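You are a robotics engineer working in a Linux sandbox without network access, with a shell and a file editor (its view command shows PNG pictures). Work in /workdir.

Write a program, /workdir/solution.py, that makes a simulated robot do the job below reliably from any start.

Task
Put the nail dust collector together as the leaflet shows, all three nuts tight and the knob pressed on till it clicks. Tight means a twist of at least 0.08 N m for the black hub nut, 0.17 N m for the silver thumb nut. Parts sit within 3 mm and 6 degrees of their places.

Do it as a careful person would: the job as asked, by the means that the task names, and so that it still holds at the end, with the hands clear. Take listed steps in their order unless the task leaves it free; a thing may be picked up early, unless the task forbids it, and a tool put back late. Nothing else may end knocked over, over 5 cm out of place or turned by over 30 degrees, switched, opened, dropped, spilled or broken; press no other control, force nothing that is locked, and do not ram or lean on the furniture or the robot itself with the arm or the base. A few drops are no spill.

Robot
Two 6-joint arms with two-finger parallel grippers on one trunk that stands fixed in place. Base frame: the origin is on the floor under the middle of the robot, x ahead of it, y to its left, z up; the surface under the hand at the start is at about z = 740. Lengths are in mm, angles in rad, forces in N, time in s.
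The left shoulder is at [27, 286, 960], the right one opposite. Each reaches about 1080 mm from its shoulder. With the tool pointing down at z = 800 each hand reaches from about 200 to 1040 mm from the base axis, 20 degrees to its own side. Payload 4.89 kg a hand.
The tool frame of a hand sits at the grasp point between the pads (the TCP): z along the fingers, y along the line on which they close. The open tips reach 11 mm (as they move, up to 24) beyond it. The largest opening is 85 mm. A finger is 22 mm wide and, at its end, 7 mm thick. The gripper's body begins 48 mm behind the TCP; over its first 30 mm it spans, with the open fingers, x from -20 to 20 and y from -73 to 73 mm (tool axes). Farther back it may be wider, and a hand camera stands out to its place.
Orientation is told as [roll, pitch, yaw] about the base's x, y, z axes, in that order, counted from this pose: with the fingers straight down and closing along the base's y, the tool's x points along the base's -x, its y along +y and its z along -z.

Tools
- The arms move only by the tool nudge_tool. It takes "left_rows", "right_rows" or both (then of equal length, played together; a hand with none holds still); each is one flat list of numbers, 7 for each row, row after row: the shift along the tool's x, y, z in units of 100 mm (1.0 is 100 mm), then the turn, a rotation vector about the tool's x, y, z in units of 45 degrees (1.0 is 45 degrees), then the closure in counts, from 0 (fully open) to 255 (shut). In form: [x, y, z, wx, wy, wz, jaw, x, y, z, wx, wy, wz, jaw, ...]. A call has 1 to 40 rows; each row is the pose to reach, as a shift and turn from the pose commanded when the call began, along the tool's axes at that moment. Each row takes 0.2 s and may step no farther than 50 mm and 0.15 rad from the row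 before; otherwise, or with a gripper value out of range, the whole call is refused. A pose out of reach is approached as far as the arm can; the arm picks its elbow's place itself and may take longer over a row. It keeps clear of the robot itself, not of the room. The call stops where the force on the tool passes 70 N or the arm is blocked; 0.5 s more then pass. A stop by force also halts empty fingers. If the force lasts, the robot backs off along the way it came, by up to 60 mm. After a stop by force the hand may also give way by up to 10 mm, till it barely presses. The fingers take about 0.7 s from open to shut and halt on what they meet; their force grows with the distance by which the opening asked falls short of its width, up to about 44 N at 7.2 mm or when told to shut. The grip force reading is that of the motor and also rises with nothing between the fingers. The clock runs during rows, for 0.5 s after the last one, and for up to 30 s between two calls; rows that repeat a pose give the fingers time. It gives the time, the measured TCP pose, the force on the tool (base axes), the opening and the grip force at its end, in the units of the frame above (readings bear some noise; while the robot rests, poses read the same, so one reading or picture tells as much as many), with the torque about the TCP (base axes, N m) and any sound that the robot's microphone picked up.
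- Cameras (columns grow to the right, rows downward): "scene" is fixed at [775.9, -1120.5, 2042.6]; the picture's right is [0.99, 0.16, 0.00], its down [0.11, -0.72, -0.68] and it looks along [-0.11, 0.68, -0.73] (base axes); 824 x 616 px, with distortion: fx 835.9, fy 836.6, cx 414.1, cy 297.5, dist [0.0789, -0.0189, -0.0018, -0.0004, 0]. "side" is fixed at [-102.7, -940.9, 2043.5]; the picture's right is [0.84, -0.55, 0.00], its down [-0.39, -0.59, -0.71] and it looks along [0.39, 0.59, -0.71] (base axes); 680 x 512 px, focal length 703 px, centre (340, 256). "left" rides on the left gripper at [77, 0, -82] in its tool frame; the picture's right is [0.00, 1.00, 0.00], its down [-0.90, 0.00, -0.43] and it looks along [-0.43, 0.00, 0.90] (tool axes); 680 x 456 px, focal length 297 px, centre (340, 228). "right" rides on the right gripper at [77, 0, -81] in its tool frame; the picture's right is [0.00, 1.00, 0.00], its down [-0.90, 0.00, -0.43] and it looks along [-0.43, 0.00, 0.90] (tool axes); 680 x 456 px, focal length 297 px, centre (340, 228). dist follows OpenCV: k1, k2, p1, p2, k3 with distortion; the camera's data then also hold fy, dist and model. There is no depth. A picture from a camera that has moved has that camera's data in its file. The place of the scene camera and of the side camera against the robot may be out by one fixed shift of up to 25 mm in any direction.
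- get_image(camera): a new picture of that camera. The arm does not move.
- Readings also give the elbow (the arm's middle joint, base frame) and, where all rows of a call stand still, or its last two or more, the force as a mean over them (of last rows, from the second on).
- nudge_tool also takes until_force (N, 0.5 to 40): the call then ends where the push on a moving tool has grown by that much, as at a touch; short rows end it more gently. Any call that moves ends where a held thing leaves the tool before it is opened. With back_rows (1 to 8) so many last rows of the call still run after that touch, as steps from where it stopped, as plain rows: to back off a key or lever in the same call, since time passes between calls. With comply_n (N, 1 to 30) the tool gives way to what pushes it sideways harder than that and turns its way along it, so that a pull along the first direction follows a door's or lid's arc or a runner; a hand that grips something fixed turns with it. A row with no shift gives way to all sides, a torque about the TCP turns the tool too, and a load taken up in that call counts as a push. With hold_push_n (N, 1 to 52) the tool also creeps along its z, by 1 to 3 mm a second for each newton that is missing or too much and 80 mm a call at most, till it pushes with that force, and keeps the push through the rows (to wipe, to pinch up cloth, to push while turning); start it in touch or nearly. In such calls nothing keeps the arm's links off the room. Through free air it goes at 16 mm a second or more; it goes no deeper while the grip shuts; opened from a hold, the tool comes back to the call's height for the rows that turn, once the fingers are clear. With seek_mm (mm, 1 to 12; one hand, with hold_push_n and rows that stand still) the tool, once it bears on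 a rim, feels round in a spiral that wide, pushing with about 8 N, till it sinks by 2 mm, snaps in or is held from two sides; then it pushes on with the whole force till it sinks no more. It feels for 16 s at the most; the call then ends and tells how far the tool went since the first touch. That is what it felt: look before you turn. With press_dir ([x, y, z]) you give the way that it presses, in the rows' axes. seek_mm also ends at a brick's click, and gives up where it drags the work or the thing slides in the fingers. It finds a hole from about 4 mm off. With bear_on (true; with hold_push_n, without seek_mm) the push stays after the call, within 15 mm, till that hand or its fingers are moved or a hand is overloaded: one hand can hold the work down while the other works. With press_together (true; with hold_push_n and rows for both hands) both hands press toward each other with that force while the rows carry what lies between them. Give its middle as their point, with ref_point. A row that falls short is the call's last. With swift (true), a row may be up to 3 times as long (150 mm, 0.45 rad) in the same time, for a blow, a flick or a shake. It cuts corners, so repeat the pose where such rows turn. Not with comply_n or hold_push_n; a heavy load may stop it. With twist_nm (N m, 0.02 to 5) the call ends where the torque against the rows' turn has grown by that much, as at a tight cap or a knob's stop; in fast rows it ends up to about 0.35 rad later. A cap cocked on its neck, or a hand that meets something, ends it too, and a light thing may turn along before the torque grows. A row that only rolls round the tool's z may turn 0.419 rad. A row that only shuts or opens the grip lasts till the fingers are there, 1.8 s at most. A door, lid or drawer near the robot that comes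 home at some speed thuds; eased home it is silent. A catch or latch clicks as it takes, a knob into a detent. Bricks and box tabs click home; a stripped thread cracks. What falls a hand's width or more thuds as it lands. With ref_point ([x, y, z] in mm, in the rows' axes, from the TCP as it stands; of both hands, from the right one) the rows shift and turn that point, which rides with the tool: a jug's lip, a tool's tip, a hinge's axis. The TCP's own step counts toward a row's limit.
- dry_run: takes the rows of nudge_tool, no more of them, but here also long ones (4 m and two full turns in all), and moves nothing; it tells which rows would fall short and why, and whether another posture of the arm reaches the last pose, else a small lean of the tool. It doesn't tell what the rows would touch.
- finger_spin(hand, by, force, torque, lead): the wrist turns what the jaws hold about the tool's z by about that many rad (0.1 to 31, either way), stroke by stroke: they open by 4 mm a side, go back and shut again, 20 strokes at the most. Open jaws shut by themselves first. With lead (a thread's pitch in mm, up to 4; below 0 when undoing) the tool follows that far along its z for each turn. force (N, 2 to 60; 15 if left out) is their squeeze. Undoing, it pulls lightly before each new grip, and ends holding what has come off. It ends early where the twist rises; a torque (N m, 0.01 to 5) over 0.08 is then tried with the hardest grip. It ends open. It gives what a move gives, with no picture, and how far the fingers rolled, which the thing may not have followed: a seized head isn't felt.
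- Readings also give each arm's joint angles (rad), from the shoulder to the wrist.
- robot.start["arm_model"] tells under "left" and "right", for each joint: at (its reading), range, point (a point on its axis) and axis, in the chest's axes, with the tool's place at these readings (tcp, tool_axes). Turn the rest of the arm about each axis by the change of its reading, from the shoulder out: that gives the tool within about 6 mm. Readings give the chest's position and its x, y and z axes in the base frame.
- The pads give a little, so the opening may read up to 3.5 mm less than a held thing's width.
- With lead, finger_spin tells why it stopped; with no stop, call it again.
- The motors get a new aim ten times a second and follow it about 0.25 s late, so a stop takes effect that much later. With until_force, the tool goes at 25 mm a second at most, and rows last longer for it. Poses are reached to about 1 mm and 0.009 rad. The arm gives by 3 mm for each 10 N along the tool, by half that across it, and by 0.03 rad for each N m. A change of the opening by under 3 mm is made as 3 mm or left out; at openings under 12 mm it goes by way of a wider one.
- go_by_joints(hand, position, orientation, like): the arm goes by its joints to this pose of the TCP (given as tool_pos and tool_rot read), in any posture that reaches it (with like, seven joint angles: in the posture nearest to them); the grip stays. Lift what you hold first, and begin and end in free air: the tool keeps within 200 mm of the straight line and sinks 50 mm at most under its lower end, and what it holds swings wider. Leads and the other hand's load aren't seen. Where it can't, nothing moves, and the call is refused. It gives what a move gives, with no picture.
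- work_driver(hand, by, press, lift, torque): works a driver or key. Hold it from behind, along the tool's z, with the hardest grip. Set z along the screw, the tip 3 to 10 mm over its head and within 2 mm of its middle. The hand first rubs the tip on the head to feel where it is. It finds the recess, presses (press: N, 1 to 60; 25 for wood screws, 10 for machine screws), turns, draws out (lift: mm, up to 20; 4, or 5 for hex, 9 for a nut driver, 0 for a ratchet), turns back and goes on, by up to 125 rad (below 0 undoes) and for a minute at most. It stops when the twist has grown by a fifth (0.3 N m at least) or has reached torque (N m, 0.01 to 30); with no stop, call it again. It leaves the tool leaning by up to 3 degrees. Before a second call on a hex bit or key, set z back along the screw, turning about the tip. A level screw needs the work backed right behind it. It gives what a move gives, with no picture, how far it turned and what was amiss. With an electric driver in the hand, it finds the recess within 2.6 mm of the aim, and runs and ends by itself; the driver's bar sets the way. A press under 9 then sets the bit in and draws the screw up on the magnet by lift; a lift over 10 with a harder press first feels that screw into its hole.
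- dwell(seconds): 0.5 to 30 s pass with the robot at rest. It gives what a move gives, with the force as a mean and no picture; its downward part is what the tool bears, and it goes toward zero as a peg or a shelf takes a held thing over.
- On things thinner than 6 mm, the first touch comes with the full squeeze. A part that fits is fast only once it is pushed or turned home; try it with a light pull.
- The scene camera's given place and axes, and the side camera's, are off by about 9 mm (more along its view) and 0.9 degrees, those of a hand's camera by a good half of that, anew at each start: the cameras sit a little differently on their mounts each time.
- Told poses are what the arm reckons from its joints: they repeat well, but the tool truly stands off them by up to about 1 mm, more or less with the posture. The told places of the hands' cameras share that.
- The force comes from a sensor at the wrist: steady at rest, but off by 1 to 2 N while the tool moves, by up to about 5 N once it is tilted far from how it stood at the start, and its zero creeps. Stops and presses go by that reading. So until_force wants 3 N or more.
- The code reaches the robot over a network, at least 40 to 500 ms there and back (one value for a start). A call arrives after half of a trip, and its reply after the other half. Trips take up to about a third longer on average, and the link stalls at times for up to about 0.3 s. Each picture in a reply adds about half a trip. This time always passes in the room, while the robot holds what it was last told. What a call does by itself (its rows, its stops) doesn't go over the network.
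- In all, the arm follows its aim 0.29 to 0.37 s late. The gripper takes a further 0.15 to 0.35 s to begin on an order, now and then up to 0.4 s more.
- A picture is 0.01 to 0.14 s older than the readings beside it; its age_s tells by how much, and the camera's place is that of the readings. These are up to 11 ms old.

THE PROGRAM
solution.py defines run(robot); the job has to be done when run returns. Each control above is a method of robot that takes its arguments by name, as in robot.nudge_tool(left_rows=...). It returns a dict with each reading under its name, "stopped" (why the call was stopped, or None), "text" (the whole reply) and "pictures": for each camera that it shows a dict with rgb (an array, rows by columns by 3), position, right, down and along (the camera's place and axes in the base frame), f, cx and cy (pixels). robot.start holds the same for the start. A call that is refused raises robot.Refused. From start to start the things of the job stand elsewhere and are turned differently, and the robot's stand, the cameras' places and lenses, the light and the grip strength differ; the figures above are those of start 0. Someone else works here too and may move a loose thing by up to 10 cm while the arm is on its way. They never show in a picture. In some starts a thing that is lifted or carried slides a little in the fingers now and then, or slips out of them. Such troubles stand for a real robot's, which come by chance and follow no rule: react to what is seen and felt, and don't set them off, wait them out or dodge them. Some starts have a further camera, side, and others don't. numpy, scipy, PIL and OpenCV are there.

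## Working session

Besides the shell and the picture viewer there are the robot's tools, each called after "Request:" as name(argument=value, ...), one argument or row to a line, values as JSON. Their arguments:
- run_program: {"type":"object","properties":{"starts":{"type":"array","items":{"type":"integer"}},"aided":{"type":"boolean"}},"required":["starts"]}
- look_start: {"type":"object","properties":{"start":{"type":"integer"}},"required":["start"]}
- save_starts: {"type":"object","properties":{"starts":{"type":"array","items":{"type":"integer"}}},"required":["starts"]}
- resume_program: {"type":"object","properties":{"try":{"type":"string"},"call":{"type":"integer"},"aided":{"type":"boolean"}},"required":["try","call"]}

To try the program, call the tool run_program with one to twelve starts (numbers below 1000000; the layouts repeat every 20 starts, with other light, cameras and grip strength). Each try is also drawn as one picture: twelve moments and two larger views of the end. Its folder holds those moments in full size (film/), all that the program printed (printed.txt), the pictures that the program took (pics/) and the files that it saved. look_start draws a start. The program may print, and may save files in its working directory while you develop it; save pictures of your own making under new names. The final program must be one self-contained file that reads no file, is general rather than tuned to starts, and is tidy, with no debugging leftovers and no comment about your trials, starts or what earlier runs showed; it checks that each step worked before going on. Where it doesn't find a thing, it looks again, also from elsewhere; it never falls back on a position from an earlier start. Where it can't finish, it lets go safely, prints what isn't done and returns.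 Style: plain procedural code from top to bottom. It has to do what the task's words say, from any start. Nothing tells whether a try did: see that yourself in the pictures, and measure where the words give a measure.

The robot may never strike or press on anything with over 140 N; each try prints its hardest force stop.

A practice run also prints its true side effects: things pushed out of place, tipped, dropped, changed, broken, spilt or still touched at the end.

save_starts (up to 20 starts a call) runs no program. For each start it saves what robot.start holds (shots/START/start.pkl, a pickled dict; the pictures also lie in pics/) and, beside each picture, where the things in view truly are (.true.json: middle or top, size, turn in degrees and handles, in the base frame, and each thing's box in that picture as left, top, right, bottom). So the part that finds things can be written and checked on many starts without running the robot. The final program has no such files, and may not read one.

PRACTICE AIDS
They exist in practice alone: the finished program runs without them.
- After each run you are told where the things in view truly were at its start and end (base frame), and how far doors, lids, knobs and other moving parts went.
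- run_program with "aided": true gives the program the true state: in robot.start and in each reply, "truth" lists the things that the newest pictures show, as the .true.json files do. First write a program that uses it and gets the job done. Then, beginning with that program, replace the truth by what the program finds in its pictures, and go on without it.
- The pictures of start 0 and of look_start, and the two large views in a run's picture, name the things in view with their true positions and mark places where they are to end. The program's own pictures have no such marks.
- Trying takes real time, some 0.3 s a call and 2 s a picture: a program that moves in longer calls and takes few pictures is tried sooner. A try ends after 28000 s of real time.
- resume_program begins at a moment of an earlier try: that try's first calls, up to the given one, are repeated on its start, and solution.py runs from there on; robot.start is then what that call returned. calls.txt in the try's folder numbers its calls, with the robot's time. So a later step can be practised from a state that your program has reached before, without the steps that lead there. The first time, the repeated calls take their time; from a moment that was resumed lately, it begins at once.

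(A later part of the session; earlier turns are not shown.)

```bash
cd /workdir && cat dev/c_look.py
```

```text
# ---------------------------------------------------------------- looking about

VIEWPOINTS = [("left", 600, 330), ("right", 600, -150), ("right", 640, -290), ("left", 640, 190), ("right", 440, -20),
              ("left", 440, 400), ("right", 460, -480), ("left", 620, 480), ("right", 660, -480)]
EVERYWHERE = np.ones(AREA.shape[:2], bool)


def vantage(hand, point, height, yaw, pitch):
    """The pose, this high over the table, from which the camera looks at a point, as nearly as the arm can."""
    axes, z = tool_axes(yaw, pitch), job.table + height
    camera, along = axes @ CAMERA_PLACE, axes @ CAMERA_AXES[:, 2]
    return within_reach(hand, pose(point - camera + along * (z + camera[2] - point[2]) / along[2], axes))


def look_from(hand, tool):
    travel(hand, tool, gap=OPEN)
    return look(hand)


def look_down_on(hand, place):
    """Two pictures between which only the wrist turns: they fix a place against the wrist's own axis."""
    yaws = sorted((-1.0, 1.0), key=lambda yaw: abs(yaw - yaw_of(arms[hand].aim)))
    return [look_from(hand, within_reach(hand, pose([*place[:2], job.table + CLEAR + 12], tool_axes(yaw)))) for yaw in yaws]


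def survey(hand, x, y):
    call_on(hand)
    job.surveys[hand, x, y] = look_from(hand, pose([x, y, job.table + 260], tool_axes(0, 0.15)))
    return job.surveys[hand, x, y]


def find_housing():
    for viewpoint in VIEWPOINTS:
        view = survey(*viewpoint)
        for frame, merit in sightings(HOUSING, view, EVERYWHERE):
            if merit > 0.55:
                job.housing = at_height(frame, job.table)
                return
    raise Trouble("the housing was not found")


def follow_housing(views, hide=None):
    """Measures the housing anew near where it was.  Tells whether it is still there."""
    frame, _ = slide(assembly_edges, spun(job.housing, (-0.02, 0, 0.02), np.zeros(3)), views, patch(6, 1.0), hide=hide)
    frame, support = fit(assembly_edges, frame, views, LEVEL, hide=hide)
    trace("housing", frame, support)
    if support < (0.36 if fitted("filter") else 0.5):
        return False
    if fitted("filter"):
        frame, s = fit(housing_edges, frame, views, (1, 1, 1, 1e-3, 1e-3, 0.01), (2, 1.5, 1.5), hide)
        trace("housing alone", frame, s)
    job.housing = flat([*frame[:2, 3], job.table], yaw_of(frame))
    return True


def calibrate(hand):
    """Finds how the hand's camera really sits, from four pictures of the bare housing.  Gives the table's height."""
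    call_on(hand)
    arm, middle = arms[hand], middle_of(HOUSING, job.housing) + UP * RIM
    views, slopes, offsets = [], [np.diag([0.05] * 3 + [0.3] * 3)], [np.zeros(6)]
    for yaw, pitch, height in ((1.9, 0.1, 150), (0.5, -0.45, 160), (-0.2, 0.2, 140), (-1.3, 0.1, 150)):
        views.append(look_from(hand, vantage(hand, middle, height, -arm.side * yaw, pitch)))
        tool = told_pose(hand)
        slopes.append(np.c_[tool[:3, :3], np.eye(3)])
        offsets.append(views[-1].told[:3, 3] - apply(tool, CAMERA_PLACE))
    errors = np.linalg.lstsq(np.vstack(slopes), np.concatenate(offsets), rcond=None)[0]
    arm.aim = shifted(arm.aim, errors[3:] - arm.bias)
    arm.camera_place, arm.bias, arm.mount = CAMERA_PLACE + errors[:3], errors[3:], np.eye(4)

    corners, seen = box_corners(*OUTLINE, 13, RIM), []
    for view in views:
        frame, _ = slide(housing_edges, spun(job.housing, np.arange(-2, 3) * 0.02, np.zeros(3)), [view], patch(28, 2.0))
        frame, _ = fit(housing_edges, frame, [view], (8, 8, 8, 0.02, 0.02, 0.03), (8, 6, 5, 4, 3, 2, 1.5))
        seen.append(project(view, apply(frame, corners)))

    def misses(x):
        arm.mount = pose(x[:3], turn(x[3:6]))
        points = apply(job.housing @ flat([x[6], x[7], 0], x[8]), corners)
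        return np.r_[np.ravel([project(view, points) - pixels for view, pixels in zip(views, seen)]), x[:3] / 8, x[3:6] / 0.02]

    x = least_squares(misses, np.zeros(9), loss="soft_l1").x
    arm.mount = pose(x[:3], turn(x[3:6]))
    frame, support = fit(housing_edges, job.housing @ flat([x[6], x[7], 0], x[8]), views, LEVEL, mount=True)
    trace("calibrated " + hand, frame, support)
    if support < 0.8:
        arm.mount = np.eye(4)
        return None
    job.housing = flat([*frame[:2, 3], job.table], yaw_of(frame))
    return frame[2, 3]


def prepare():
    """Finds the housing and sets both cameras right."""
    find_housing()
    for viewpoint in VIEWPOINTS[:2]:
        if viewpoint not in job.surveys:
            survey(*viewpoint)
    heights = {}
    for hand in ["left", "right"] * 3:
        if heights.get(hand) is None:
            heights[hand] = calibrate(hand)
            if heights[hand] is None:
                find_housing()
    if None in heights.values():
        raise Trouble("the cameras could not be set by the housing")
    job.table = float(np.mean(list(heights.values())))
    job.housing = at_height(job.housing, job.table)


def side_views(hand, part, frame):
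    """Two slanting pictures of a part, from the sides where the housing hides least of it."""
    middle = middle_of(part, frame)
    points = middle + box_corners(-9, 9, -9, 9, -4, 4)
    tools = [vantage(hand, middle, max(CLEAR + 18, middle[2] - job.table + 60), yaw, -0.3) for yaw in (-1.2, -2.1, -0.4, 1.2, 2.1, 0.4)]
    seen = [clear_of_housing(points, apply(tool, CAMERA_PLACE)).sum() for tool in tools]
    pair = max(((i, k) for i in range(3) for k in range(3, 6)), key=lambda pair: seen[pair[0]] + seen[pair[1]])
    return [look_from(hand, tools[i]) for i in sorted(pair, key=lambda i: abs(yaw_of(tools[i]) - yaw_of(arms[hand].aim)))]


def examine(hand, part, seats, last, fallen):
    """Looks closely for the part round this pose.  Gives its pose and the pictures, or None."""
    call_on(hand)
    place = last[:3, 3]
    views = [look_from(hand, vantage(hand, np.array([*place[:2], job.table + 20]), 160, 0, -0.1))]
    found = sightings(part, views[0], (apart(AREA, place) < 140) & (terrain(AREA) == 0))
    for f, m in found: trace("sighting", f, m)
    guess, merit = max(found, key=lambda item: item[1] - 0.001 * apart(item[0][:3, 3], place), default=(last, 0))
    if fallen:
        views += look_down_on(hand, place)
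        guess, merit = best_fit(part, [guess, last, *(seat_pose(seat, seat.rest) for seat in seats)], views)
        trace("first fit", guess, merit)
        if merit < 0.72 or credit(part, guess, views) < 0.7:
            guess, merit = hunt(part, views, last)
    if merit < (0.35 if fallen else 0.15) or not reaches(hand, guess[:3, 3]):
        return None
    if not fallen or apart(guess[:3, 3], place) > 10:
        views = views[:1] + look_down_on(hand, guess[:3, 3])
    frame, merit = match_any(part, guess, views)
    trace("three views", frame, merit)
    floor = min((job.table, job.table + BOARD_TOP), key=lambda z: abs(frame[2, 3] - z))
    if merit < 0.68 or tilt_of(frame) > slack(part) or abs(frame[2, 3] - floor) > 2:
        views += side_views(hand, part, frame if merit > 0.45 else guess)
        frame, merit = match_any(part, frame if merit > 0.45 else guess, views)
        trace("five views", frame, merit)
    if merit * credit(part, frame, views) < 0.45:
        return None
    if tilt_of(frame) < slack(part):
        frame, s = fit(part.edges, flat(frame[:3, 3], yaw_of(frame)), views[1:3], (3, 3, 1, 1e-3, 1e-3, 0.05), (2, 1.5, 1.5))
        trace("level", frame, s)
        frame = flat([*frame[:2, 3], floor if abs(frame[2, 3] - floor) < 2.5 else frame[2, 3]], yaw_of(frame))
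    return frame, views


def slack(part):
    """The lean under which a part counts as standing upright."""
    return 0.03 if part.size > 100 else 0.06 if part.period else 0.13


def hand_for(place, seats):
    """The hand for a part at this place: one that also reaches a seat of it, if there is one."""
    hands = sorted(arms, key=lambda hand: (not reaches(hand, place), not reachable(hand, seats), apart(place, arms[hand].shoulder)))
    return hands[0]


def reachable(hand, seats):
    """The seats that this hand reaches, the farthest first."""
    places = {id(seat): apply(job.housing, seat.place) for seat in seats}
    return sorted((seat for seat in seats if reaches(hand, places[id(seat)])), key=lambda seat: -places[id(seat)][0])


def leads(part):
    """Poses round which the part may be, likeliest first, each with whether it may have fallen there."""
    on_housing = flat(middle_of(HOUSING, job.housing), yaw_of(job.housing))
    if job.left_at is not None:
        yield job.left_at, True
    for viewpoint in [None] + 2 * sorted(VIEWPOINTS, key=lambda point: (abs(point[2]) > 350, (point[0] == "left") != (part.size > 100))):
        wanted, views = terrain(AREA) == 0, [survey(*viewpoint)] if viewpoint else list(job.surveys.values())
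        for place in [] if viewpoint else job.emptied:
            wanted &= apart(AREA, place) > 20
        guesses = sorted((item for view in views for item in sightings(part, view, wanted)), key=lambda item: -item[1])
        for guess, merit in guesses[:2]:
            trace("guess", guess, merit)
            if merit > 0.22:
                yield guess, False
        if viewpoint == VIEWPOINTS[3]:
            yield on_housing, True


def find(part, seats):
    """Gives the hand that is to take the part, the part's pose, and close pictures of it."""
    tried = []
    for guess, fallen in leads(part):
        place = guess[:3, 3]
        if fallen or sum(apart(place, other) < 20 for other in tried) < 1:
            tried += [place] * (not fallen)
            hand = hand_for(place, seats)
            found = examine(hand, part, seats, guess, fallen)
            if found:
                return (hand, *found)
    raise Lost(f"the {part.name} was not found")
```

```bash
cd /workdir && cat dev/d_handle.py
```

```text
# ---------------------------------------------------------------- taking and putting down

PITCH_RANGE = (-0.47, 1.0)
PLAY = 13.0


def gripper_points(gap):
    """Points all over the outside of the gripper and its camera, in the tool frame."""
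    half, tip = gap / 2, tip_depth(gap)
    layers = [((-12, -6, 0, 6, 12), (half + 1, half + 5, half + 9), (tip, tip - 4)),
              ((-10, 0, 10), (half + 8, half + 15), (tip - 8, tip - 16, tip - 26, tip - 36)),
              ((-16, 0, 16), (half + 15, half + 34), (tip - 42,)),
              ((-22, 22), (0, 30, 60), (-55,)), ((-42, 42), (0, 30), (-90, -120, -150)), ((60, 80, 100), (0, 25), (-70,))]
    return np.array([(x, side * y, z) for xs, ys, zs in layers for x in xs for y in ys for z in zs for side in (-1, 1)], float)


def obstruction(tools, gaps, views=()):
    """For each pose and opening, a cost for the points of the gripper that may meet something.

    The housing is known.  With pictures, a low point elsewhere is free only if one shows bare table or board behind it.
    """
    shapes = {gap: gripper_points(gap) for gap in set(gaps)}
    points = np.array([apply(tool, shapes[gap]) for tool, gap in zip(tools, gaps)])
    local = apply(inverse(job.housing), points)
    height = points[..., 2] - job.table
    free = (height > 45) | within(local[..., :2], OUTLINE) | (not views)
    for view in views:
        pixels = project(view, points)
        bare = np.maximum(sample(likeness(view, WOOD), pixels), sample(likeness(view, BOARD), pixels) * (height > BOARD_TOP + 0.5))
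        free |= (bare > 0.2) & in_sight(view, pixels)
    struck = np.any([within(local, box, 1.0) for box in solids()] + [height < -1], 0)
    return 1.5 * (~free).sum(1) + 3 * struck.sum(1) + 20 * struck.any(1)


def grip_pose(part, frame, heading=0.0, pitch=0.0):
    """The tool's pose on a part."""
    return frame @ pose((0, 0, part.top - part.depth / 2), tool_axes(heading, pitch)) @ pose((0, 0, part.depth / 2 - tip_depth(part.width)))


def grip(part, frame, heading, pitch, cost, final):
    """A way to take a part.  final: whether the part can go to its seat in this grip."""
    return Record(part=part, frame=frame, tool=grip_pose(part, frame, heading, pitch), width=part.width, pitch=pitch, cost=cost, final=final)


def upright_grips(part, frame):
    """Grips on a part that stands or leans a little: square to it, pitched, or, at a pinch, from straight above."""
    hold = pose((0, 0, part.top - part.depth / 2))
    levelled = flat((frame @ hold)[:3, 3], yaw_of(frame)) @ inverse(hold)
    grips = []
    for heading in np.arange(0, 2 * np.pi, part.period or np.pi / 12) + (np.pi / 2 if part.size > 100 else 0):
        grips += [grip(part, frame, heading, pitch, 25 * abs(pitch) + 15 * (pitch != 0), abs(pitch) < 0.2 or part.size > 100)
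                  for pitch in (0.0, -0.15, 0.15, -0.3, 0.3, -0.45, 0.45)]
        grips += [grip(part, levelled, heading, 0.0, 24, False)] * (part.size < 100)
    return grips


def righting_grips(part, frame):
    """Grips on a part that lies over, in which pitching the wrist stands it up, or as nearly so as there is room for."""
    axis, middle, grips = frame[:3, 2], middle_of(part, frame), []
    level = not part.period and abs(axis[2]) > 0.95
    for bearing in np.arctan2(axis[1], axis[0]) + np.arange(12 if level else 1) * np.pi / 6:
        lean = np.arctan2(axis @ [np.cos(bearing), np.sin(bearing), 0], axis[2])
        hinged = centred(part, middle, turn(UP * bearing) @ turn([0, lean, 0]))
        for heading, sign in ((0, 1), (np.pi, -1)):
            for pitch in [*np.linspace(*PITCH_RANGE, 10), 0.0, np.clip(sign * lean, *PITCH_RANGE)]:
                in_hand = wrap(pitch - sign * lean)
                down = np.clip(in_hand, *PITCH_RANGE)
                left = abs(in_hand - down)
                grips.append(grip(part, hinged, heading, in_hand, (8 if left > 0.45 else 0) + 6 * left + abs(pitch) + 0.5 * abs(down), False))
    if part.size < 20 and abs(axis[2]) < 0.4:
        # By its two faces it can only be taken to a roomier place.
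        grips += [Record(part=part, frame=frame, width=part.top, pitch=0.0, cost=30, final=False,
                         tool=pose(middle + UP * (tip_depth(part.top) - 4), tool_axes(np.arctan2(axis[1], axis[0]) + side)))
                  for side in (-np.pi / 2, np.pi / 2)]
    return grips


def must_right(part, frame):
    return tilt_of(frame) > (1.0 if part.size > 100 else 0.55 if part.period else slack(part))


def alike(tool, other):
    return apart(tool[:3, 3], other[:3, 3]) < 7 and np.linalg.norm(turn_of(inverse(tool) @ other)) < 0.2


def approach(tool):
    """The pose high over a grip from which the fingers come to it along their own faces."""
    way = UP - tool[2, 1] * tool[:3, 1]
    return shifted(tool, way / way[2] * max(20, job.table + CLEAR + 24 - tool[2, 3]))


def plan_grip(hand, part, frame, views):
    """The grip that is best for what comes next, among those that the arm reaches and has room for."""
    floor, grips = apply(frame, part.hull)[:, 2].min(), []
    for plain in (righting_grips if must_right(part, frame) else upright_grips)(part, frame):
        for aside in (0, -5, 5) if part.size < 30 else (0, -20, 20) if part in (FILTER, PAD) else (0,):
            tool = plain.tool @ pose((aside, 0, 0))
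            lift = max(0.0, floor + 1.2 - apply(tool, [(x, 0, tip_depth(plain.width)) for x in (-11, 11)])[:, 2].min())
            tool = shifted(tool, UP * lift)
            if abs(yaw_of(tool)) < SWING and max(stretch(hand, tool), stretch(hand, approach(tool))) < REACH:
                cost = plain.cost + 18 * (aside != 0) + 0.3 * lift + abs(yaw_of(tool)) + 25 * sum(alike(tool, miss) for miss in job.misses)
                grips += [Record(**dict(vars(plain), tool=tool, gap=plain.width + play, cost=cost + 2 * (PLAY - play))) for play in (PLAY, 6)]
    if not grips:
        raise Trouble("it is out of reach")
    blocked = obstruction([way.tool for way in grips], [way.gap for way in grips], views * (part.size < 100))
    best = int(np.argmin(blocked + [way.cost for way in grips]))
    trace(f"grip: blocked {blocked[best]} (min {blocked.min()}) gap {grips[best].gap} final {grips[best].final} in-hand pitch {grips[best].pitch:.2f}", grips[best].tool, grips[best].cost)
    return grips[best]


def drag_clear(hand, way):
    """Draws a part to where there is room for this grip, with the shut finger tips on its top."""
    part, shifts = way.part, patch(30, 6)
    costs = obstruction([shifted(way.tool, shift) for shift in shifts], [way.width + PLAY + 8] * len(shifts))
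    shift = shifts[np.argmin(costs + [np.linalg.norm(shift) + 300 * (1 - resting(part, shifted(way.frame, shift))) for shift in shifts])]
    top = [*middle_of(part, way.frame)[:2], apply(way.frame, part.hull)[:, 2].max() + tip_depth(SHUT)]
    tools = [pose(top, tool_axes(yaw)) for yaw in np.radians([0, 30, -30, 60, -60, 90])]
    tool = tools[int(np.argmin(obstruction(tools, [SHUT] * len(tools))))]
    trace(f"drag {shift}", tool, 0)
    travel(hand, approach(tool), gap=SHUT)
    lower(hand, tool[2, 3] - 10, 4)
    move(hand, shifted(arms[hand].aim, shift), step=3, hold_push_n=5)
    reset_aim(hand)
    job.left_at = shifted(way.frame, shift)
    rise(hand)


def carrying_height():
    """The height of the TCP at which the held part clears everything on the table, as it was taken and upright."""
    held = job.held
    points = np.vstack([apply(held.seat, held.part.hull), (0, 0, tip_depth(held.width) + 4)])
    lowest = min((points @ axes[2, :3]).min() for axes in (held.tool, tool_axes(0, np.clip(held.pitch, *PITCH_RANGE))))
    return job.table + CLEAR + min(-lowest, 95)


def go_down_to(hand, tool, part, gap):
    """Brings the open fingers to this pose round a part, or as near as still gives them a hold."""
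    travel(hand, approach(tool), gap=gap)
    if move(hand, tool, step=5, until_force=5):
        if tool_pose(hand)[2, 3] > tool[2, 3] + part.depth - 3:
            raise Trouble("the fingers met something on their way to it")
        move(hand, shifted(arms[hand].aim, UP * 1.0))


def take(hand, part, frame, views):
    """Picks the part up.  From then on job.held tells how it sits in the hand, and how the camera sees it there."""
    job.left_at = frame
    held = plan_grip(hand, part, frame, views)
    job.misses.append(held.tool)
    if len(job.misses) % 2 == 0 and part in (HUB_NUT, THUMB_NUT, KNOB, PAD) and obstruction([held.tool], [held.gap]).any():
        drag_clear(hand, held)
        raise Trouble("it lay too close to the housing, and was drawn aside")
    go_down_to(hand, held.tool, part, held.gap)
    excess = set_gap(hand, SHUT) - held.width
    if not -2.5 < excess < 1.5:
        held.final = False
        if part.size > 100 or abs(excess) > 4.5:
            raise Trouble(f"the fingers shut to {held.width + excess:.1f} mm")
    held.hand, held.views, held.seat = hand, views, inverse(held.tool) @ held.frame
    held.seat[:3, 3] += (held.tool - tool_pose(hand))[:3, 3] @ held.tool[:3, :3] * [1, 0, 1]
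    view = look(hand)
    held.seen = inverse(view_tool(view)) @ fit(part.edges, view_tool(view) @ held.seat, [view], IN_HAND)[0]
    trace(f"taken {held.seat[:3, 3]} seen {held.seen[:3, 3]}", held.seen, excess)
    if move(hand, shifted(arms[hand].aim, UP * 12), step=4, until_force=7):
        move(hand, held.tool, step=4)
        raise Trouble("it does not come free")
    job.misses.pop()
    job.emptied.append(frame[:3, 3])
    job.held = held
    lift_clear(25)


def lift_clear(step):
    hand = job.held.hand
    move(hand, within_reach(hand, at_height(arms[hand].aim, max(arms[hand].aim[2, 3], carrying_height()))), step=step)


def still_held():
    return reading(job.held.hand, "finger_gap") > job.held.width - 7


def let_go(hand, gap):
    """Opens the fingers and takes the hand straight up, clear of everything."""
    set_gap(hand, gap)
    job.held = None
    rise(hand)


def rise(hand):
    aim = arms[hand].aim
    top = max(aim[2, 3], job.table + CLEAR + 24)
    move(hand, at_height(aim, min(aim[2, 3] + 20, top)), step=10)
    move(hand, within_reach(hand, at_height(aim, top)), step=30)


def put_down(tool, gap):
    """Sets the held part down with the tool at about this pose, and opens to this gap."""
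    held = job.held
    hand, above = held.hand, at_height(tool, max(carrying_height(), tool[2, 3] + 10))
    travel(hand, within_reach(hand, above), step=25)
    move(hand, shifted(above, UP * -2))
    lower(hand, tool[2, 3] - 10, 4)
    job.left_at = tool_pose(hand) @ held.seat
    let_go(hand, gap)


def put_on_table(hands):
    """Stands the held part, as upright as the wrist allows, on a bare place that all these hands reach."""
    held, part = job.held, job.held.part
    views, bare = held.views + list(job.surveys.values()), ~EVERYWHERE
    for view in views:
        pixels = level_pixels(view, job.table)
        bare |= (sample(bareness(view) if part.size > 100 else likeness(view, WOOD), pixels) > 0.1) & in_sight(view, pixels)
    room, more_room = (disc_mean(bare, EVERYWHERE, part.size + margin) for margin in (25 * (part.size < 100), 60))
    wanted = (room > 0.96) & (AREA[..., 0] > 430) & (AREA[..., 0] < 720) & (apart(AREA, middle_of(HOUSING, job.housing)) > 150 + part.size)
    costs = (apart(AREA, held.tool[:3, 3]) / 25 + 60 * (1 - more_room))[::8, ::8][wanted[::8, ::8]]
    axes = tool_axes(0, np.clip(held.pitch, *PITCH_RANGE))
    lowest = (apply(held.seat, part.hull) @ axes[2]).min()
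    middle = axes @ middle_of(part, held.seat)
    options = [(pose([*(spot - middle[:2]), job.table - lowest], axes), cost) for spot, cost in zip(AREA[::8, ::8][wanted[::8, ::8]], costs)
               if all(reaches(hand, spot + [25, 0]) for hand in hands)]
    options = [(tool, cost) for tool, cost in options if stretch(held.hand, at_height(tool, carrying_height())) < REACH]
    if not options:
        raise Trouble("no room was found to stand it")
    tools, costs = zip(*options)
    blocked = obstruction([shifted(tool, UP * 5) for tool in tools], [held.width + PLAY] * len(tools), views)
    put_down(tools[int(np.argmin(blocked + costs))], held.width + PLAY)


def put_back():
    """Sets the held part down again where it was taken; a small one that lay on the housing goes on the table."""
    held = job.held
    lift_clear(8)
    if held.part.size < 100 and terrain(held.tool[:2, 3]) > 0:
        put_on_table([held.hand])
    else:
        put_down(held.tool, held.gap)


def recover():
    """After a trouble: puts back what is held, and gets the working hand clear."""
    if job.held and still_held():
        try:
            put_back()
        except Trouble as trouble:
            print(f"{job.held.part.name}: {trouble}")
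    if job.held:
        job.left_at = tool_pose(job.held.hand) @ job.held.seat
    for hand in arms:
        if not arms[hand].parked and arms[hand].gap < OPEN:
            let_go(hand, min(OPEN, max(arms[hand].gap, reading(hand, "finger_gap") + 9)))


# ---------------------------------------------------------------- fitting
# A seat: the part's final place in the housing's frame, the height of its underside as it first meets its
# peg or recess, and the height to which it then slips.  torque: what a nut is tightened to.

def seat_for(part, place, entry, rest, bulk, torque=0.0):
    return Record(part=part, place=np.array(place, float), entry=entry, rest=rest, bulk=bulk, torque=torque)


STEPS = [[seat_for(MOTOR, (0, 0, 8), 13, 8, [(-20, 20, -20, 20, 0, 22), (-3, 3, -3, 3, 0, 49)])],
         [seat_for(FAN, (0, 0, 22), 49, 21.5, [(-48, 48, -48, 48, 0, 32), (-14, 14, -14, 14, 0, 38)])],
         [seat_for(HUB_NUT, (0, 0, 38), 49, 44, [], 0.15)],
         [seat_for(FILTER, (0, 0, FILTER_FLOOR), STUD_TOP, FILTER_FLOOR, [(-92, 92, -67, 67, 40, 74)])],
         [seat_for(GRILLE, (0, 0, GRILLE_FLOOR), STUD_TOP, GRILLE_FLOOR, [(-92, 92, -67, 67, 40, 77), (-5, 5, -18, 18, 40, 92)])],
         *[[seat_for(THUMB_NUT, (x, 0, 77), STUD_TOP, 83, [(x - 12, x + 12, -12, 12, 60, 91)], 0.26) for x in (-STUD_X, STUD_X)]] * 2,
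         [seat_for(KNOB, (*STEM, 53.5), STEM_TOP, 55, [(53, 80, -111, -85, RIM, 71)])],
         [seat_for(PAD, (-24.25, -98.3, 47), RIM, 47, [(-84, 35, -118, -79, 40, 79.5)])]]
RETRIES = [(0.0, 0.0)] + [(radius * np.cos(a), radius * np.sin(a)) for radius, count in ((0.9, 6), (1.8, 10))
                          for a in np.arange(count) * 2 * np.pi / count]


def seat_pose(seat, z=None):
    """Where the part belongs.  The fan and its nut follow the motor's shaft."""
    place = seat.place + (job.shaft if seat.part in (FAN, HUB_NUT) else 0)
    return job.housing @ pose([*place[:2], seat.place[2] if z is None else z])


def placing_pose(seat, held, z):
    """The tool's pose that has the held part over its seat at this height, with the wrist turned least."""
    part = seat.part
    tool = seat_pose(seat, z) @ inverse(held)
    if part is KNOB:
        # The fingers shut along the filter's side, for there is no room between it and the knob.
        change = wrap(yaw_of(job.housing) + np.pi / 2, np.pi) - yaw_of(tool)
    else:
        change = (wrap(yaw_of(tool), part.period) if part.period else 0) - yaw_of(tool)
    return seat_pose(seat, z) @ flat((0, 0, 0), change) @ inverse(held)


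def follow_held(view):
    """Measures how far the held part has slid down in the fingers.  Gives the part of the picture that it hides."""
    held, tool = job.held, view_tool(view)
    frame, s = slide(held.part.edges, [tool @ held.seen], [view], np.outer(np.arange(0, 9, 0.4), -UP))
    slid = (inverse(tool) @ frame - held.seen)[:3, 3]
    trace(f"slid {slid}", frame, s)
    if np.linalg.norm(slid) > 1.0:
        held.seen, held.seat = shifted(held.seen, slid), shifted(held.seat, slid)
    return cover(view, [apply(tool @ held.seat, held.part.hull)], 6)


def look_at_seat(hand, seat):
    """Measures the housing with the empty hand, the arm posed as it will be for a part that hides it."""
    call_on(hand)
    if not follow_housing(look_down_on(hand, seat_pose(seat)[:3, 3])):
        raise HousingMoved


def hover(seat, z, step):
    held = job.held
    travel(held.hand, placing_pose(seat, held.seat, z), step=step)
    view = look(held.hand)
    if not still_held():
        raise Slipped
    hide = follow_held(view)
    before = job.housing
    if not follow_housing([view], hide):
        raise HousingMoved
    if held.part.size > 100 and apart(job.housing[:3, 3], before[:3, 3]) < 1.5:
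        job.housing = before


def insert(seat):
    """Carries the held part to its seat and lowers it till it is in; after a miss it tries close by."""
    held = job.held
    hand, arm = held.hand, arms[held.hand]
    hover(seat, CLEAR + 2, 25)
    if seat.entry < 70:
        hover(seat, seat.entry + 12, 15)
    for x, y in RETRIES:
        above = placing_pose(seat, held.seat, seat.entry + 3)
        above = shifted(above, turn(UP * yaw_of(above)) @ [x, y, 0])
        move(hand, at_height(arm.aim, max(arm.aim[2, 3], above[2, 3])), above, step=8)
        bottom = above[2, 3] - 3 - (seat.entry - seat.rest)
        for force in (5, 10, 15):
            free = reading(hand, "ft_force")
            lower(hand, bottom - 4, force, 3.0)
            left = tool_pose(hand)[2, 3] - bottom
            trace(f"try {x:.1f} {y:.1f} left {left:.1f} of {seat.entry - seat.rest} F {reading(hand, 'ft_force') - free}", inverse(job.housing) @ tool_pose(hand) @ held.seat, 0)
            if not still_held():
                raise Slipped
            if -4 < left < min(4.5, 0.6 * (seat.entry - seat.rest)):
                return
            if not 0 < left < seat.entry - seat.rest - 3:
                break
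    raise Trouble("it would not go in")


def wrist(hand, steps, **options):
    """Runs rows, each a sink (mm), a roll (rad) and a gap, counted from the pose at the start.  Tells if a twist ended it."""
    arm = arms[hand]
    rows = [float(x) for sink, roll, gap in steps for x in (0, 0, sink / 100, 0, 0, roll / (np.pi / 4), counts(gap))]
    sink, roll, arm.gap = steps[-1]
    arm.aim = arm.aim @ flat((0, 0, sink), roll)
    stopped = send("nudge_tool", **{f"{hand}_rows": rows}, **options)["stopped"]
    if stopped:
        reset_aim(hand)
        if "torque grew" not in stopped:
            raise Trouble(stopped)
    return bool(stopped)


def rolls(hand, yaw, step):
    angle = yaw_of(arms[hand].aim) - yaw
    count = int(abs(angle) / step) + 1
    return [angle * (k + 1) / count for k in range(count)]


def grip_again(hand, part, sink, yaw, gap):
    """Opens, follows the nut down, turns back to this heading and shuts to this gap."""
    wide, angles = part.width + 9, rolls(hand, yaw, 0.41)
    wrist(hand, [(0, 0, wide), (sink, 0, wide), *[(sink, angle, wide) for angle in angles], (sink, angles[-1], gap)])


def tighten(hand, seat):
    """Turns the nut on in small steps while reading the twist.  Tells whether it is tight."""
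    grip_again(hand, seat.part, 0, 1.0, seat.part.width + 9)
    zero, most = reading(hand, "wrist_torque")[2], 0.0
    set_gap(hand, SHUT)
    for count in range(36):
        wrist(hand, [(0, 0.06, SHUT)])
        most = max(most, reading(hand, "wrist_torque")[2] - zero)
        if most > seat.torque or (count > 4 and most < 0.06):
            break
    trace(f"tighten {count} steps", tool_pose(hand), most)
    return most > seat.torque


def screw(hand, seat):
    """Runs the nut down its thread, whose pitch is 1 mm, stroke by stroke, and tightens it."""
    part, turns, sink = seat.part, 0.0, 0.0
    set_gap(hand, part.width + 9)
    move(hand, grip_pose(part, flat(seat_pose(seat, seat.rest)[:3, 3], yaw_of(arms[hand].aim))), step=3)
    for _ in range(16):
        grip_again(hand, part, sink, SWING, part.width - 3)
        if reading(hand, "finger_gap") < part.width - 2.2:
            raise Trouble(f"the {part.name} is not on its thread")
        gap = arms[hand].gap
        stopped = wrist(hand, [(0, angle, gap) for angle in rolls(hand, -SWING, 0.41 if turns < 4.6 else 0.25)], twist_nm=0.1)
        stroke = (SWING - yaw_of(arms[hand].aim)) / (2 * np.pi)
        turns += stroke
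        trace(f"turns {turns:.2f}", tool_pose(hand), stopped)
        sink = stroke if turns < seat.rest - seat.place[2] + 0.5 else 0.0
        if stopped and tighten(hand, seat):
            return
    raise Trouble(f"the {part.name} did not get tight")


def press_home(hand, seat):
    """Presses on the knob with the shut finger tips till it clicks, yielding to what pushes sideways."""
    arm = arms[hand]
    set_gap(hand, KNOB.width + 9)
    top = pose(apply(seat_pose(seat, seat.rest), (0, 0, KNOB.top + tip_depth(0))), arm.aim[:3, :3])
    move(hand, at_height(arm.aim, top[2, 3] + 6), shifted(top, UP * 6), step=8)
    set_gap(hand, SHUT)
    zero, push = reading(hand, "ft_force"), np.zeros(3)
    lower(hand, top[2, 3] - 4, 4, 3.0)
    for _ in range(20):
        if "snap" in job.heard or push[2] > 50:
            break
        move(hand, shifted(arm.aim, [0.15 * push[0], 0.15 * push[1], -2.5]))
        push = reading(hand, "ft_force") - zero
    move(hand, shifted(top, UP * 10), step=5)
    if "snap" not in job.heard and push[2] < 50:
        raise Trouble("the knob did not click")


def on_seat(seat, frame, highest):
    """Whether a part at this pose is in its seat, its underside no higher than given."""
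    part = seat.part
    local = inverse(seat_pose(seat)) @ frame
    turned = abs(wrap(yaw_of(local), part.period)) if part.period else 0.0
    return (np.hypot(*local[:2, 3]) < 2.8 and -3.5 < local[2, 3] < highest - seat.place[2] + 3
            and tilt_of(local) < max(0.09, slack(part)) and turned < 0.09)


def confirm(hand, seat):
    """Looks whether the part sits as it should."""
    part = seat.part
    views = look_down_on(hand, seat_pose(seat)[:3, 3])
    job.taken.append(seat)
    found = follow_housing(views)
    job.taken.pop()
    frame, support = fit(part.edges, seat_pose(seat), views, (3, 3, 3, 0.03, 0.03, 0.05), (5, 4, 3, 2, 1.5, 1.5))
    trace("confirm", inverse(job.housing) @ frame, support)
    if not found:
        raise HousingMoved
    if support < 0.5 or not on_seat(seat, frame, seat.place[2]):
        raise Trouble(f"the {part.name} is not seen in its place")
    if part in (MOTOR, FAN):
        job.shaft = (inverse(job.housing) @ frame)[:3, 3] * [1, 1, 0]


def try_to_fit(part, seats):
    """One go at a step.  Gives the seat once the part is fitted there, or None if it was only stood elsewhere."""
    if part.size > 100 and job.left_at is None:
        look_at_seat("left" if reachable("left", seats) else "right", seats[0])
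    hand, frame, views = find(part, seats)
    in_reach = reachable(hand, seats)
    seat = next((seat for seat in in_reach if on_seat(seat, frame, seat.rest)), None)
    if seat is None:
        job.heard = ""
        take(hand, part, frame, views)
        if not job.held.final or not in_reach:
            put_on_table([hand] if in_reach else list(arms))
            return None
        seat = in_reach[0]
        insert(seat)
        job.held, job.left_at = None, seat_pose(seat)
    elif seat.torque or part is KNOB:
        held = inverse(grip_pose(part, np.eye(4)))
        go_down_to(hand, placing_pose(seat, held, frame[2, 3] - job.table), part, part.width + 10)
    if seat.torque:
        screw(hand, seat)
    if part is KNOB:
        press_home(hand, seat)
    let_go(hand, part.width + (5 if part is PAD else 10))
    confirm(hand, seat)
    return seat


def fit_part(seats):
    """Does one step of the leaflet, with fresh goes after a slip or a miss."""
    seats = [seat for seat in seats if not any(seat is other for other in job.taken)]
    part, job.left_at, job.misses, reason = seats[0].part, None, [], None
    for _ in range(14):
        try:
            seat = try_to_fit(part, seats)
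        except Lost:
            raise
        except (Trouble, job.robot.Refused) as trouble:
            print(f"{part.name}: {trouble}")
            reason = trouble
            recover()
            if isinstance(trouble, HousingMoved):
                find_housing()
            continue
        if seat:
            job.taken.append(seat)
            print(f"{part.name}: fitted")
            return
    raise Trouble(f"the {part.name} could not be fitted: {reason}")


def run(robot):
    job.robot, job.reply, job.heard = robot, robot.start, ""
    job.table, job.housing, job.shaft = 740.0, None, np.zeros(3)
    job.surveys, job.taken, job.emptied = {}, [], []
    job.held = job.left_at = None
    for hand, side in (("left", 1), ("right", -1)):
        shoulder = np.add(robot.start["chest position"], robot.start["arm_model"][hand]["point"][0])
        arms[hand] = Record(side=side, shoulder=shoulder, gap=OPEN, parked=False, balance=None,
                            bias=np.zeros(3), mount=np.eye(4), camera_place=CAMERA_PLACE)
        reset_aim(hand)
    try:
        prepare()
        for seats in STEPS:
            fit_part(seats)
        print("The dust collector is put together.")
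    except (Trouble, robot.Refused) as trouble:
        print(f"Stopped: {trouble}.  Not done: " + ", ".join(seats[0].part.name for seats in STEPS[len(job.taken):]))
    try:
        recover()
        for hand in arms:
            if not arms[hand].parked:
                park(hand)
    except (Trouble, robot.Refused) as trouble:
        print(f"The hands could not be taken clear: {trouble}")
```

```bash
cd /workdir && cat dev/z_log.py dev/zz_drop.py dev/off.py dev/v.py dev/k.sh dev/pl.sh dev/build.sh; ls runs | tail -30; ls start0 start0/*
```

```text
# ---- dev logging
import pickle, time, os, traceback, builtins
np.set_printoptions(precision=2, suppress=True, linewidth=220, legacy='1.25')
DEV = Record(n=0, t0=time.time(), cap=1300)
_log = open('log.txt', 'w')
def note(*a): builtins.print(*a, file=_log, flush=True)
def print(*a): note('PRINT', *a); builtins.print(f"#{DEV.n} t{job.reply['clock']:.0f}", *a)
def show(T):
    return f"{T[:3,3]} yaw {np.degrees(yaw_of(T)):.1f} tilt {np.degrees(np.arccos(np.clip(T[2,2],-1,1))):.1f}"
def trace(what, T, s): note(what, show(T), f'{s:.2f}')
def state():
    j = {k: v for k, v in vars(job).items() if k in ('table', 'housing', 'shaft', 'emptied', 'left_at', 'heard', 'misses')}
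    j['taken'] = [(s.part.name, tuple(s.place)) for s in job.taken]; j['surveys'] = {k: v.n for k, v in job.surveys.items()}
    j['held'] = job.held and dict(vars(job.held), part=job.held.part.name, views=[v.n for v in job.held.views])
    return dict(job=j, arms={h: dict(vars(a)) for h, a in arms.items()})
_send = send
def send(control, **arguments):
    if job.reply['clock'] > DEV.cap: raise TimeoutError('dev time cap')
    r = _send(control, **arguments); DEV.n += 1
    h = 'left' if 'left_rows' in arguments else 'right'
    opts = ' '.join(f'{k}={v}' if not k.endswith('_rows') else f'{len(v)//7}r' for k, v in arguments.items())
    known = ('clock', 'left_', 'right_', 'left joints', 'right joints', 'chest ')
    extra = [l for l in r['text'].split('\n') if not l.startswith(known)]
    T = tool_pose(h); e = T[:3, 3] - arms[h].aim[:3, 3]
    note(f"  #{DEV.n} t{r['clock']} {h[0]} {opts} p{T[:3,3].round(1)} y{np.degrees(yaw_of(T)):.0f} e{e.round(1)} F{r[h+'_ft_force']} Mz{r[h+'_wrist_torque'][2]} g{r[h+'_finger_gap']}/{r[h+'_finger_force']}", *extra)
    return r
NAMES = {'fan motor': 'motor', 'fan wheel': 'fan', 'black hub nut': 'hub nut', 'pleated filter': 'filter', 'grille': 'grille', 'silver thumb nut': 'thumb nut', 'speed knob': 'knob', 'wrist pad': 'pad', 'collector housing': 'housing'}
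DEV.part = 'housing'
def truth_of(r):
    t = r.get('truth') or []
    return t.get('things', []) if isinstance(t, dict) else t
def look(hand):
    r = job.robot.get_image(camera=hand); shot = r['pictures'][hand]; gap = float(reading(hand, 'finger_gap'))
    v = make_view(hand, shot, gap); DEV.n += 1; v.n = DEV.n
    ok, png = cv2.imencode('.png', np.asarray(shot['rgb'])[:, :, ::-1], [cv2.IMWRITE_PNG_COMPRESSION, 1])
    pickle.dump(dict(hand=hand, shot=dict(shot, rgb=png), gap=gap, truth=r.get('truth'), **state()), open(f'v{DEV.n:03d}.pkl', 'wb'))
    tr = [t for t in truth_of(r) if NAMES.get(t['name']) == DEV.part]
    note(f"  #{DEV.n} look {hand}", *[f"TRUE {t['centre']} yaw {t['yaw']} tilt {t['tilt']}" for t in tr])
    return v
_fit_part = fit_part
def fit_part(seats):
    DEV.part = seats[0].part.name
    note('STEP', seats[0].part.name, DEV.n); pickle.dump(state(), open(f's{DEV.n:03d}.pkl', 'wb')); return _fit_part(seats)
_run = run
def run(robot):
    try: _run(robot)
    except Exception: note(traceback.format_exc()); print(' | '.join(traceback.format_exc().strip().split('\n')[-4:])[-300:])
    print('real', round(time.time() - DEV.t0), 'cpu', round(time.process_time()))


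# ---- practice only: let parts fall on the way, to exercise the recovery
import re
START = int(re.findall(r'\d+', os.getcwd())[-1]); MODE = START // 1000
note('cwd', os.getcwd(), 'mode', MODE)
RNG = np.random.default_rng(START)
PLAN = {1: ([0, 1, 2], {'motor': 2, 'fan': 2, 'hub nut': 3}), 2: ([3, 4, 5, 6], {'filter': 1, 'grille': 2, 'thumb nut': 3}),
        3: ([7, 8], {'knob': 2, 'pad': 2})}[MODE]
STEPS = [STEPS[i] for i in PLAN[0]]; DROPS = PLAN[1]; DEV.cap = 680
_hover = hover
def hover(seat, z, step):
    held = job.held; hand = held.hand
    if DROPS.get(held.part.name, 0) > 0 and z > 100:
        DROPS[held.part.name] -= 1
        path = leg(arms[hand].aim, placing_pose(seat, held.seat, z), step, 0.135)
        k = int(RNG.integers(0, len(path) + 1)); n = min(len(path), k + 3)
        start, rows = arms[hand].aim, []
        for i, T in enumerate((path + path[-1:] * 3)[:k + 3]):
            c = inverse(start) @ T; arms[hand].aim = T
            rows += [*(c[:3, 3] / 100), *(turn_of(c) / (np.pi / 4)), counts(SHUT if i < k else held.part.width + 12)]
        note('DROP', k, 'of', len(path))
        send('nudge_tool', **{f'{hand}_rows': [round(float(x), 6) for x in rows]})
        reset_aim(hand); set_gap(hand, SHUT)
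        raise Slipped
    return _hover(seat, z, step)
def screw(hand, seat): note('no screwing')
_confirm = confirm
def confirm(hand, seat):
    if seat.torque: seat = Record(**dict(vars(seat), place=np.array([*seat.place[:2], seat.rest])))
    return _confirm(hand, seat)
import pickle,json,sys,glob,time,os,re
for f in sorted(glob.glob('/workdir/dev/[a-y]_*.py')): exec(compile(open(f).read(),f,'exec'))
sys.path.insert(0,'/workdir/dev')
from mont import mont
np.set_printoptions(precision=2, suppress=True, linewidth=220, legacy='1.25')
cv2.setNumThreads(1)
PARTS={p.name:p for p in (HOUSING,MOTOR,FAN,HUB_NUT,FILTER,GRILLE,THUMB_NUT,KNOB,PAD)}
NAMES={'collector housing':HOUSING,'fan motor':MOTOR,'fan wheel':FAN,'black hub nut':HUB_NUT,'pleated filter':FILTER,'grille':GRILLE,'silver thumb nut':THUMB_NUT,'speed knob':KNOB,'wrist pad':PAD}
def reset():
    job.taken=[];job.table=740.;job.surveys={};job.shaft=np.zeros(3);job.emptied=[];job.misses=[];job.left_at=job.held=job.housing=None
    for h,s in (('left',1),('right',-1)): arms[h]=Record(bias=np.zeros(3),gap=OPEN,mount=np.eye(4),camera_place=CAMERA_PLACE,aim=np.eye(4),balance=None,side=s,shoulder=np.array([60,420.*s,960]))
reset()
def show(T): return f"{T[:3,3]} yaw {np.degrees(yaw_of(T)):.1f} tilt {np.degrees(np.arccos(np.clip(T[2,2],-1,1))):.1f}"
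def trace(what,T,s): print(what,show(T),f'{s:.2f}')
def rundir(run): return run if os.path.isdir(run) else sorted(glob.glob(f'/workdir/runs/*{run}'))[-1]
def load(run,n,state=True):
    d=pickle.load(open(f'{rundir(run)}/v{n:03d}.pkl','rb'))
    if state:
        reset()
        for h,a in d['arms'].items(): vars(arms[h]).update(a)
        j=dict(d.get('job') or dict(fitted=d['fitted']))
        j['taken']=[min((x for st in STEPS for x in st if x.part.name==n_),key=lambda x:apart(x.place,p)) for n_,p in j.get('taken',[])]; j['surveys']={}
        if j.get('held'): j['held']=Record(**dict(j['held'],part=PARTS[j['held']['part']]))
        vars(job).update(j)
    shot=dict(d['shot'],rgb=cv2.imdecode(d['shot']['rgb'],1)[:,:,::-1])
    v=make_view(d['hand'],shot,d['gap']); v.raw=shot['rgb']; v.d=d; v.n=n; return v
def overlay(v,items,zoom=3,pad=30,crop=True,gain=1.0,hide=None):
    im=cv2.resize(np.clip(v.raw[:,:,::-1]*gain,0,255).astype(np.uint8),None,fx=zoom,fy=zoom,interpolation=cv2.INTER_CUBIC); allp=[]
    for model,T in items:
        pts,px,nr,sh=seen_edges(model,T,v,hide)
        if len(px)<2: continue
        o,c=find_edges(v,px,nr,sh,2)
        for p,oo,cc in zip(px,o,c):
            q=(p+.5)*zoom-.5; cv2.circle(im,(int(q[0]*16),int(q[1]*16)),int(16*max(1,zoom/3)),(0,255,0) if abs(oo)<.9 and cc>4 else (0,0,255),-1,16,4)
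        allp.append(px)
    if crop and allp:
        a=np.vstack(allp); lo=np.maximum(a.min(0)-pad,0)*zoom; hi=(a.max(0)+pad)*zoom
        im=im[int(lo[1]):int(hi[1]),int(lo[0]):int(hi[0])]
    return np.ascontiguousarray(im[::-1,::-1])
def logviews(run):
    out=[];tag='survey';k=0
    for l in open(f'{rundir(run)}/log.txt'):
        if l.startswith('CLOSE'): tag=l.strip()[6:];k=0
        elif l.startswith('calib'): tag='calib'
        elif ' look ' in l:
            n=int(l.split()[0][1:]); out.append((n,tag,k)); k+=1
    return out
# v.py run n1 n2 ... [-z zoom] [-c x y z] : raw views, optionally cropped round a base-frame point
import sys
exec(open('/workdir/dev/off.py').read())
a=sys.argv[1:]; run=a.pop(0); zoom=1;c=None;r=60;cols=3
if '-z' in a: i=a.index('-z'); zoom=float(a[i+1]); del a[i:i+2]
if '-r' in a: i=a.index('-r'); r=int(a[i+1]); del a[i:i+2]
if '-k' in a: i=a.index('-k'); cols=int(a[i+1]); del a[i:i+2]
if '-c' in a: i=a.index('-c'); c=np.array(a[i+1:i+4],float); del a[i:i+4]
ims=[]
for n in a:
    v=load(run,int(n)); im=np.ascontiguousarray(v.raw[:,:,::-1])
    if c is not None:
        p=project(v,c).astype(int); im=cv2.copyMakeBorder(im,r,r,r,r,cv2.BORDER_CONSTANT); p=np.clip(p,0,[679,455]); im=im[p[1]:p[1]+2*r,p[0]:p[0]+2*r]
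    im=cv2.resize(im,None,fx=zoom,fy=zoom,interpolation=cv2.INTER_CUBIC)[::-1,::-1].copy()
    cv2.putText(im,str(n),(4,16),0,.5,(0,255,255),1); ims.append(im)
mont(ims,'/workdir/dev/m1.png',cols,1)
#!/bin/bash
# k.sh run from to : key lines only
f=$(ls -d /workdir/runs/*$1 | tail -1)/log.txt
awk -v a=${2:-0} -v b=${3:-9999} '/^  #/{n=substr($1,2)+0} n>=a && n<=b {
 if ($0 ~ /TRUE/) { t=$0; sub(/.*look [a-z]+ /,"",t); gsub(/\.0/,"",t); if (t!=last) print "#" n, t; last=t }
 else if ($0 ~ /stopped|heard/) print
 else if ($0 !~ /^  #|^sighting|^guess|^housing|^calib|^ |^level/) print n, $0 }' $f | sed -e "s/'//g; s/the force on the tool changed by as much as was asked; the commanded pose now lies on the row.*/TOUCH/; s/(right hand)//; s/(left hand)//; s/  */ /g; s/\[ /[/g; s/ \]/]/g; s/, /,/g; s/; the commanded.*//" | cut -c1-${4:-170}
#!/bin/bash
# pl.sh run from to : compact log
f=/workdir/runs/$1/log.txt; [ -f $f ] || f=/workdir/runs/$1/printed.txt
awk -v a=${2:-0} -v b=${3:-9999} '/^  #/{n=substr($1,2)+0} n>=a && n<=b' $f | grep -v '^\.\.\.' | sed -e "s/'//g; s/_rows//g; s/the force on the tool changed by as much as was asked; the commanded pose now lies on the row.*/TOUCH/; s/(right hand)//; s/(left hand)//; s/  */ /g; s/\[ /[/g; s/ \]/]/g; s/, /,/g; s/nudge //" | cut -c1-${4:-260}
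#!/bin/bash
cd /workdir; cat dev/a_core.py dev/b_find.py dev/c_look.py dev/d_handle.py dev/z_log.py $@ > solution.py; python3 -c "import ast;ast.parse(open('solution.py').read())"; wc -l solution.py
007_start38
007_start39
008_start40
008_start42
008_start45
008_start47
009_start1005
009_start1007
009_start1008
009_start1011
009_start2001
009_start2002
009_start2004
009_start2016
009_start3004
009_start3005
009_start3018
009_start3019
010_start41
010_start44
010_start48
010_start50
010_start51
010_start55
010_start56
010_start57
010_start58
010_start59
010_start65
010_start67
start0:
pics

start0/pics:
000_left.json
000_left.png
000_right.json
000_right.png
000_scene.json
000_scene.png
000_side.json
000_side.png
```

```bash
cd /workdir && for s in 41 44 48 50 51 55 56 57 58 59 65 67; do echo "== $s"; grep -E "^tighten|snap|click|crack|thud" runs/010_start$s/log.txt | sed -e 's/\[.*\] yaw[^ ]* [^ ]* tilt [^ ]*//' | cut -c1-150 | tr '\n' ';' | cut -c1-700; echo; done; ls runs/010_start41 | grep -v '^v\|^s[0-9]'
```

```text
== 41
tighten 0 steps  0.15;tighten 11 steps  0.34;tighten 2 steps  0.27;  #333 t703.2 r 1r p[657.4 -23.1 835.4] y3 e[0.4 0.5 8.8] F[-2.0, -1.4, 18.3] Mz0.02 g0.0/22.2 heard: snap;

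== 44
tighten 3 steps  0.30;tighten 10 steps  0.27;tighten 1 steps  0.29;  #588 t1039.8 r 15r p[619.7  63.1 874.5] y3 e[  2.7 -41.7  -1.3] F[0.1, -0.7, 0.3] Mz-0.02 g0.0/48.7 heard: thud stopped in row 13 (right hand): the ;  #675 t1191.4 l 1r p[617.8 103.2 834.8] y-11 e[ 2.3 -0.7 16. ] F[-3.9, 0.9, 34.8] Mz-0.03 g0.0/50.9 heard: snap;

== 48
tighten 0 steps  0.22;tighten 5 steps  0.28;tighten 3 steps  0.28;  #334 t713.3 r 1r p[581.5 132.9 835. ] y87 e[ 1.9  1.  18.8] F[-3.0, -1.1, 37.1] Mz0.01 g0.0/34.6 heard: snap;

== 50
tighten 1 steps  0.16;tighten 4 steps  0.29;tighten 2 steps  0.28;  #306 t699.5 r 1r p[580.1   2.5 834.9] y-2 e[ 2.1  1.2 15.9] F[-3.0, -0.2, 33.6] Mz0.0 g0.0/35.8 heard: snap;

== 51
  #37 t77.8 r 9r p[626.5  37.3 873.2] y-3 e[ 0.5  0.4 -0.5] F[-0.1, 0.0, -1.2] Mz0.0 g9.9/2.3 heard: thud stopped in row 9 (right hand): the held thin;

== 55
tighten 0 steps  0.26;tighten 3 steps  0.27;tighten 7 steps  0.29;  #323 t678.5 r 1r p[589.2 -31.2 834.4] y10 e[ 0.9  0.1 11.2] F[-1.7, -2.2, 24.7] Mz-0.01 g0.0/25.8 heard: snap;

== 56
tighten 0 steps  0.24;tighten 3 steps  0.27;tighten 4 steps  0.30;  #311 t679.3 l 1r p[727.5 203.9 835.4] y-10 e[ 1.4  0.2 13.8] F[-4.0, 2.9, 29.4] Mz0.02 g0.0/35.2 heard: snap;

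== 57
tighten 2 steps  0.22;tighten 3 steps  0.30;tighten 4 steps  0.28;  #333 t701.2 r 1r p[551.5   7.1 835.8] y2 e[0.4 0.7 8.7] F[-2.3, -3.0, 21.7] Mz0.03 g0.0/30.5 heard: snap;

== 58
tighten 0 steps  0.16;tighten 5 steps  0.27;tighten 10 steps  0.28;  #335 t693.6 r 1r p[674.7 -77.6 834.9] y9 e[ 1.5  0.6 13.8] F[-2.5, -2.8, 30.0] Mz0.05 g0.0/26.8 heard: snap;

== 59
tighten 0 steps  0.16;tighten 5 steps  0.29;tighten 6 steps  0.41;  #450 t1094.7 r 1r p[685.9  70.4 835.4] y9 e[ 2.   2.  18.6] F[-0.7, -2.9, 36.8] Mz0.05 g0.0/43.8 heard: snap;

== 65
tighten 2 steps  0.38;

== 67
tighten 3 steps  0.16;tighten 4 steps  0.28;tighten 4 steps  0.27;  #332 t812.8 r 1r p[672.  100.8 834.9] y4 e[ 1.4  1.1 16.2] F[-4.4, -2.3, 30.3] Mz0.03 g0.0/28.4 heard: snap;

calls.txt
film
film.png
log.txt
pics
printed.txt
solution.py
```

```bash
cd /workdir && bash dev/k.sh start51 95 140 200
```

```text
#96 TRUE [650,-150,756] yaw -90 tilt 0
96 three views [649.85 -149.81 748.25] yaw 72.1 tilt 2.0 0.91
96 grip: blocked 85.5 (min 81.0) gap 43.0 final True in-hand pitch 0.00 [649.45 -149.61 782.66] yaw -77.9 tilt 180.0 1.36
100 taken [0.17 0. 33.93] seen [-0.28 0.44 33.76] [-0.28 0.44 33.76] yaw -150.0 tilt 179.2 -0.90
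#104 TRUE [628,37,854] yaw -12 tilt 0
104 slid [0. -0. 0.4] [627.11 36.89 846.52] yaw 150.0 tilt 0.7 0.37
#106 TRUE [627,37,809] yaw -12 tilt 0
106 slid [-0. 0. 0.] [625.99 36.94 801.61] yaw 150.0 tilt 0.7 0.36
 #108 t263.0 r 12r until_force=5 p[625.8 36.7 796.8] y0 e[0.1 -0.1 4.6] F[-0.5,0.2,-0.3] Mz0.0 g29.1/30.7 stopped in row 12 : TOUCH
108 try 0.0 0.0 left 0.6 of 27.5 F [0.4 0.1 0.5] [0.43 0.72 22.1] yaw -116.2 tilt 0.1 0.00
#113 TRUE [627,37,770] yaw -12 tilt 0
115 confirm [-0.31 1.02 21.72] yaw -0.0 tilt 0.5 0.71
115 PRINT fan: fitted
115 STEP hub nut 115
#117 TRUE [614,-303,751] yaw -6 tilt 90
121 three views [616.75 -298.79 744.01] yaw -44.5 tilt 35.4 0.39
125 five views [615.08 -303.51 743.19] yaw -1.0 tilt 16.1 0.42
132 three views [798.77 329.73 762.51] yaw 85.2 tilt 97.1 0.51
136 five views [794. 329.21 760.15] yaw 90.0 tilt 69.6 0.39
```

```bash
cd /workdir && python3 dev/v.py start51 117 119 121 123 125 -c 614 -303 751 -z 4 -r 45 -k 5
```

```text
(no output)
```

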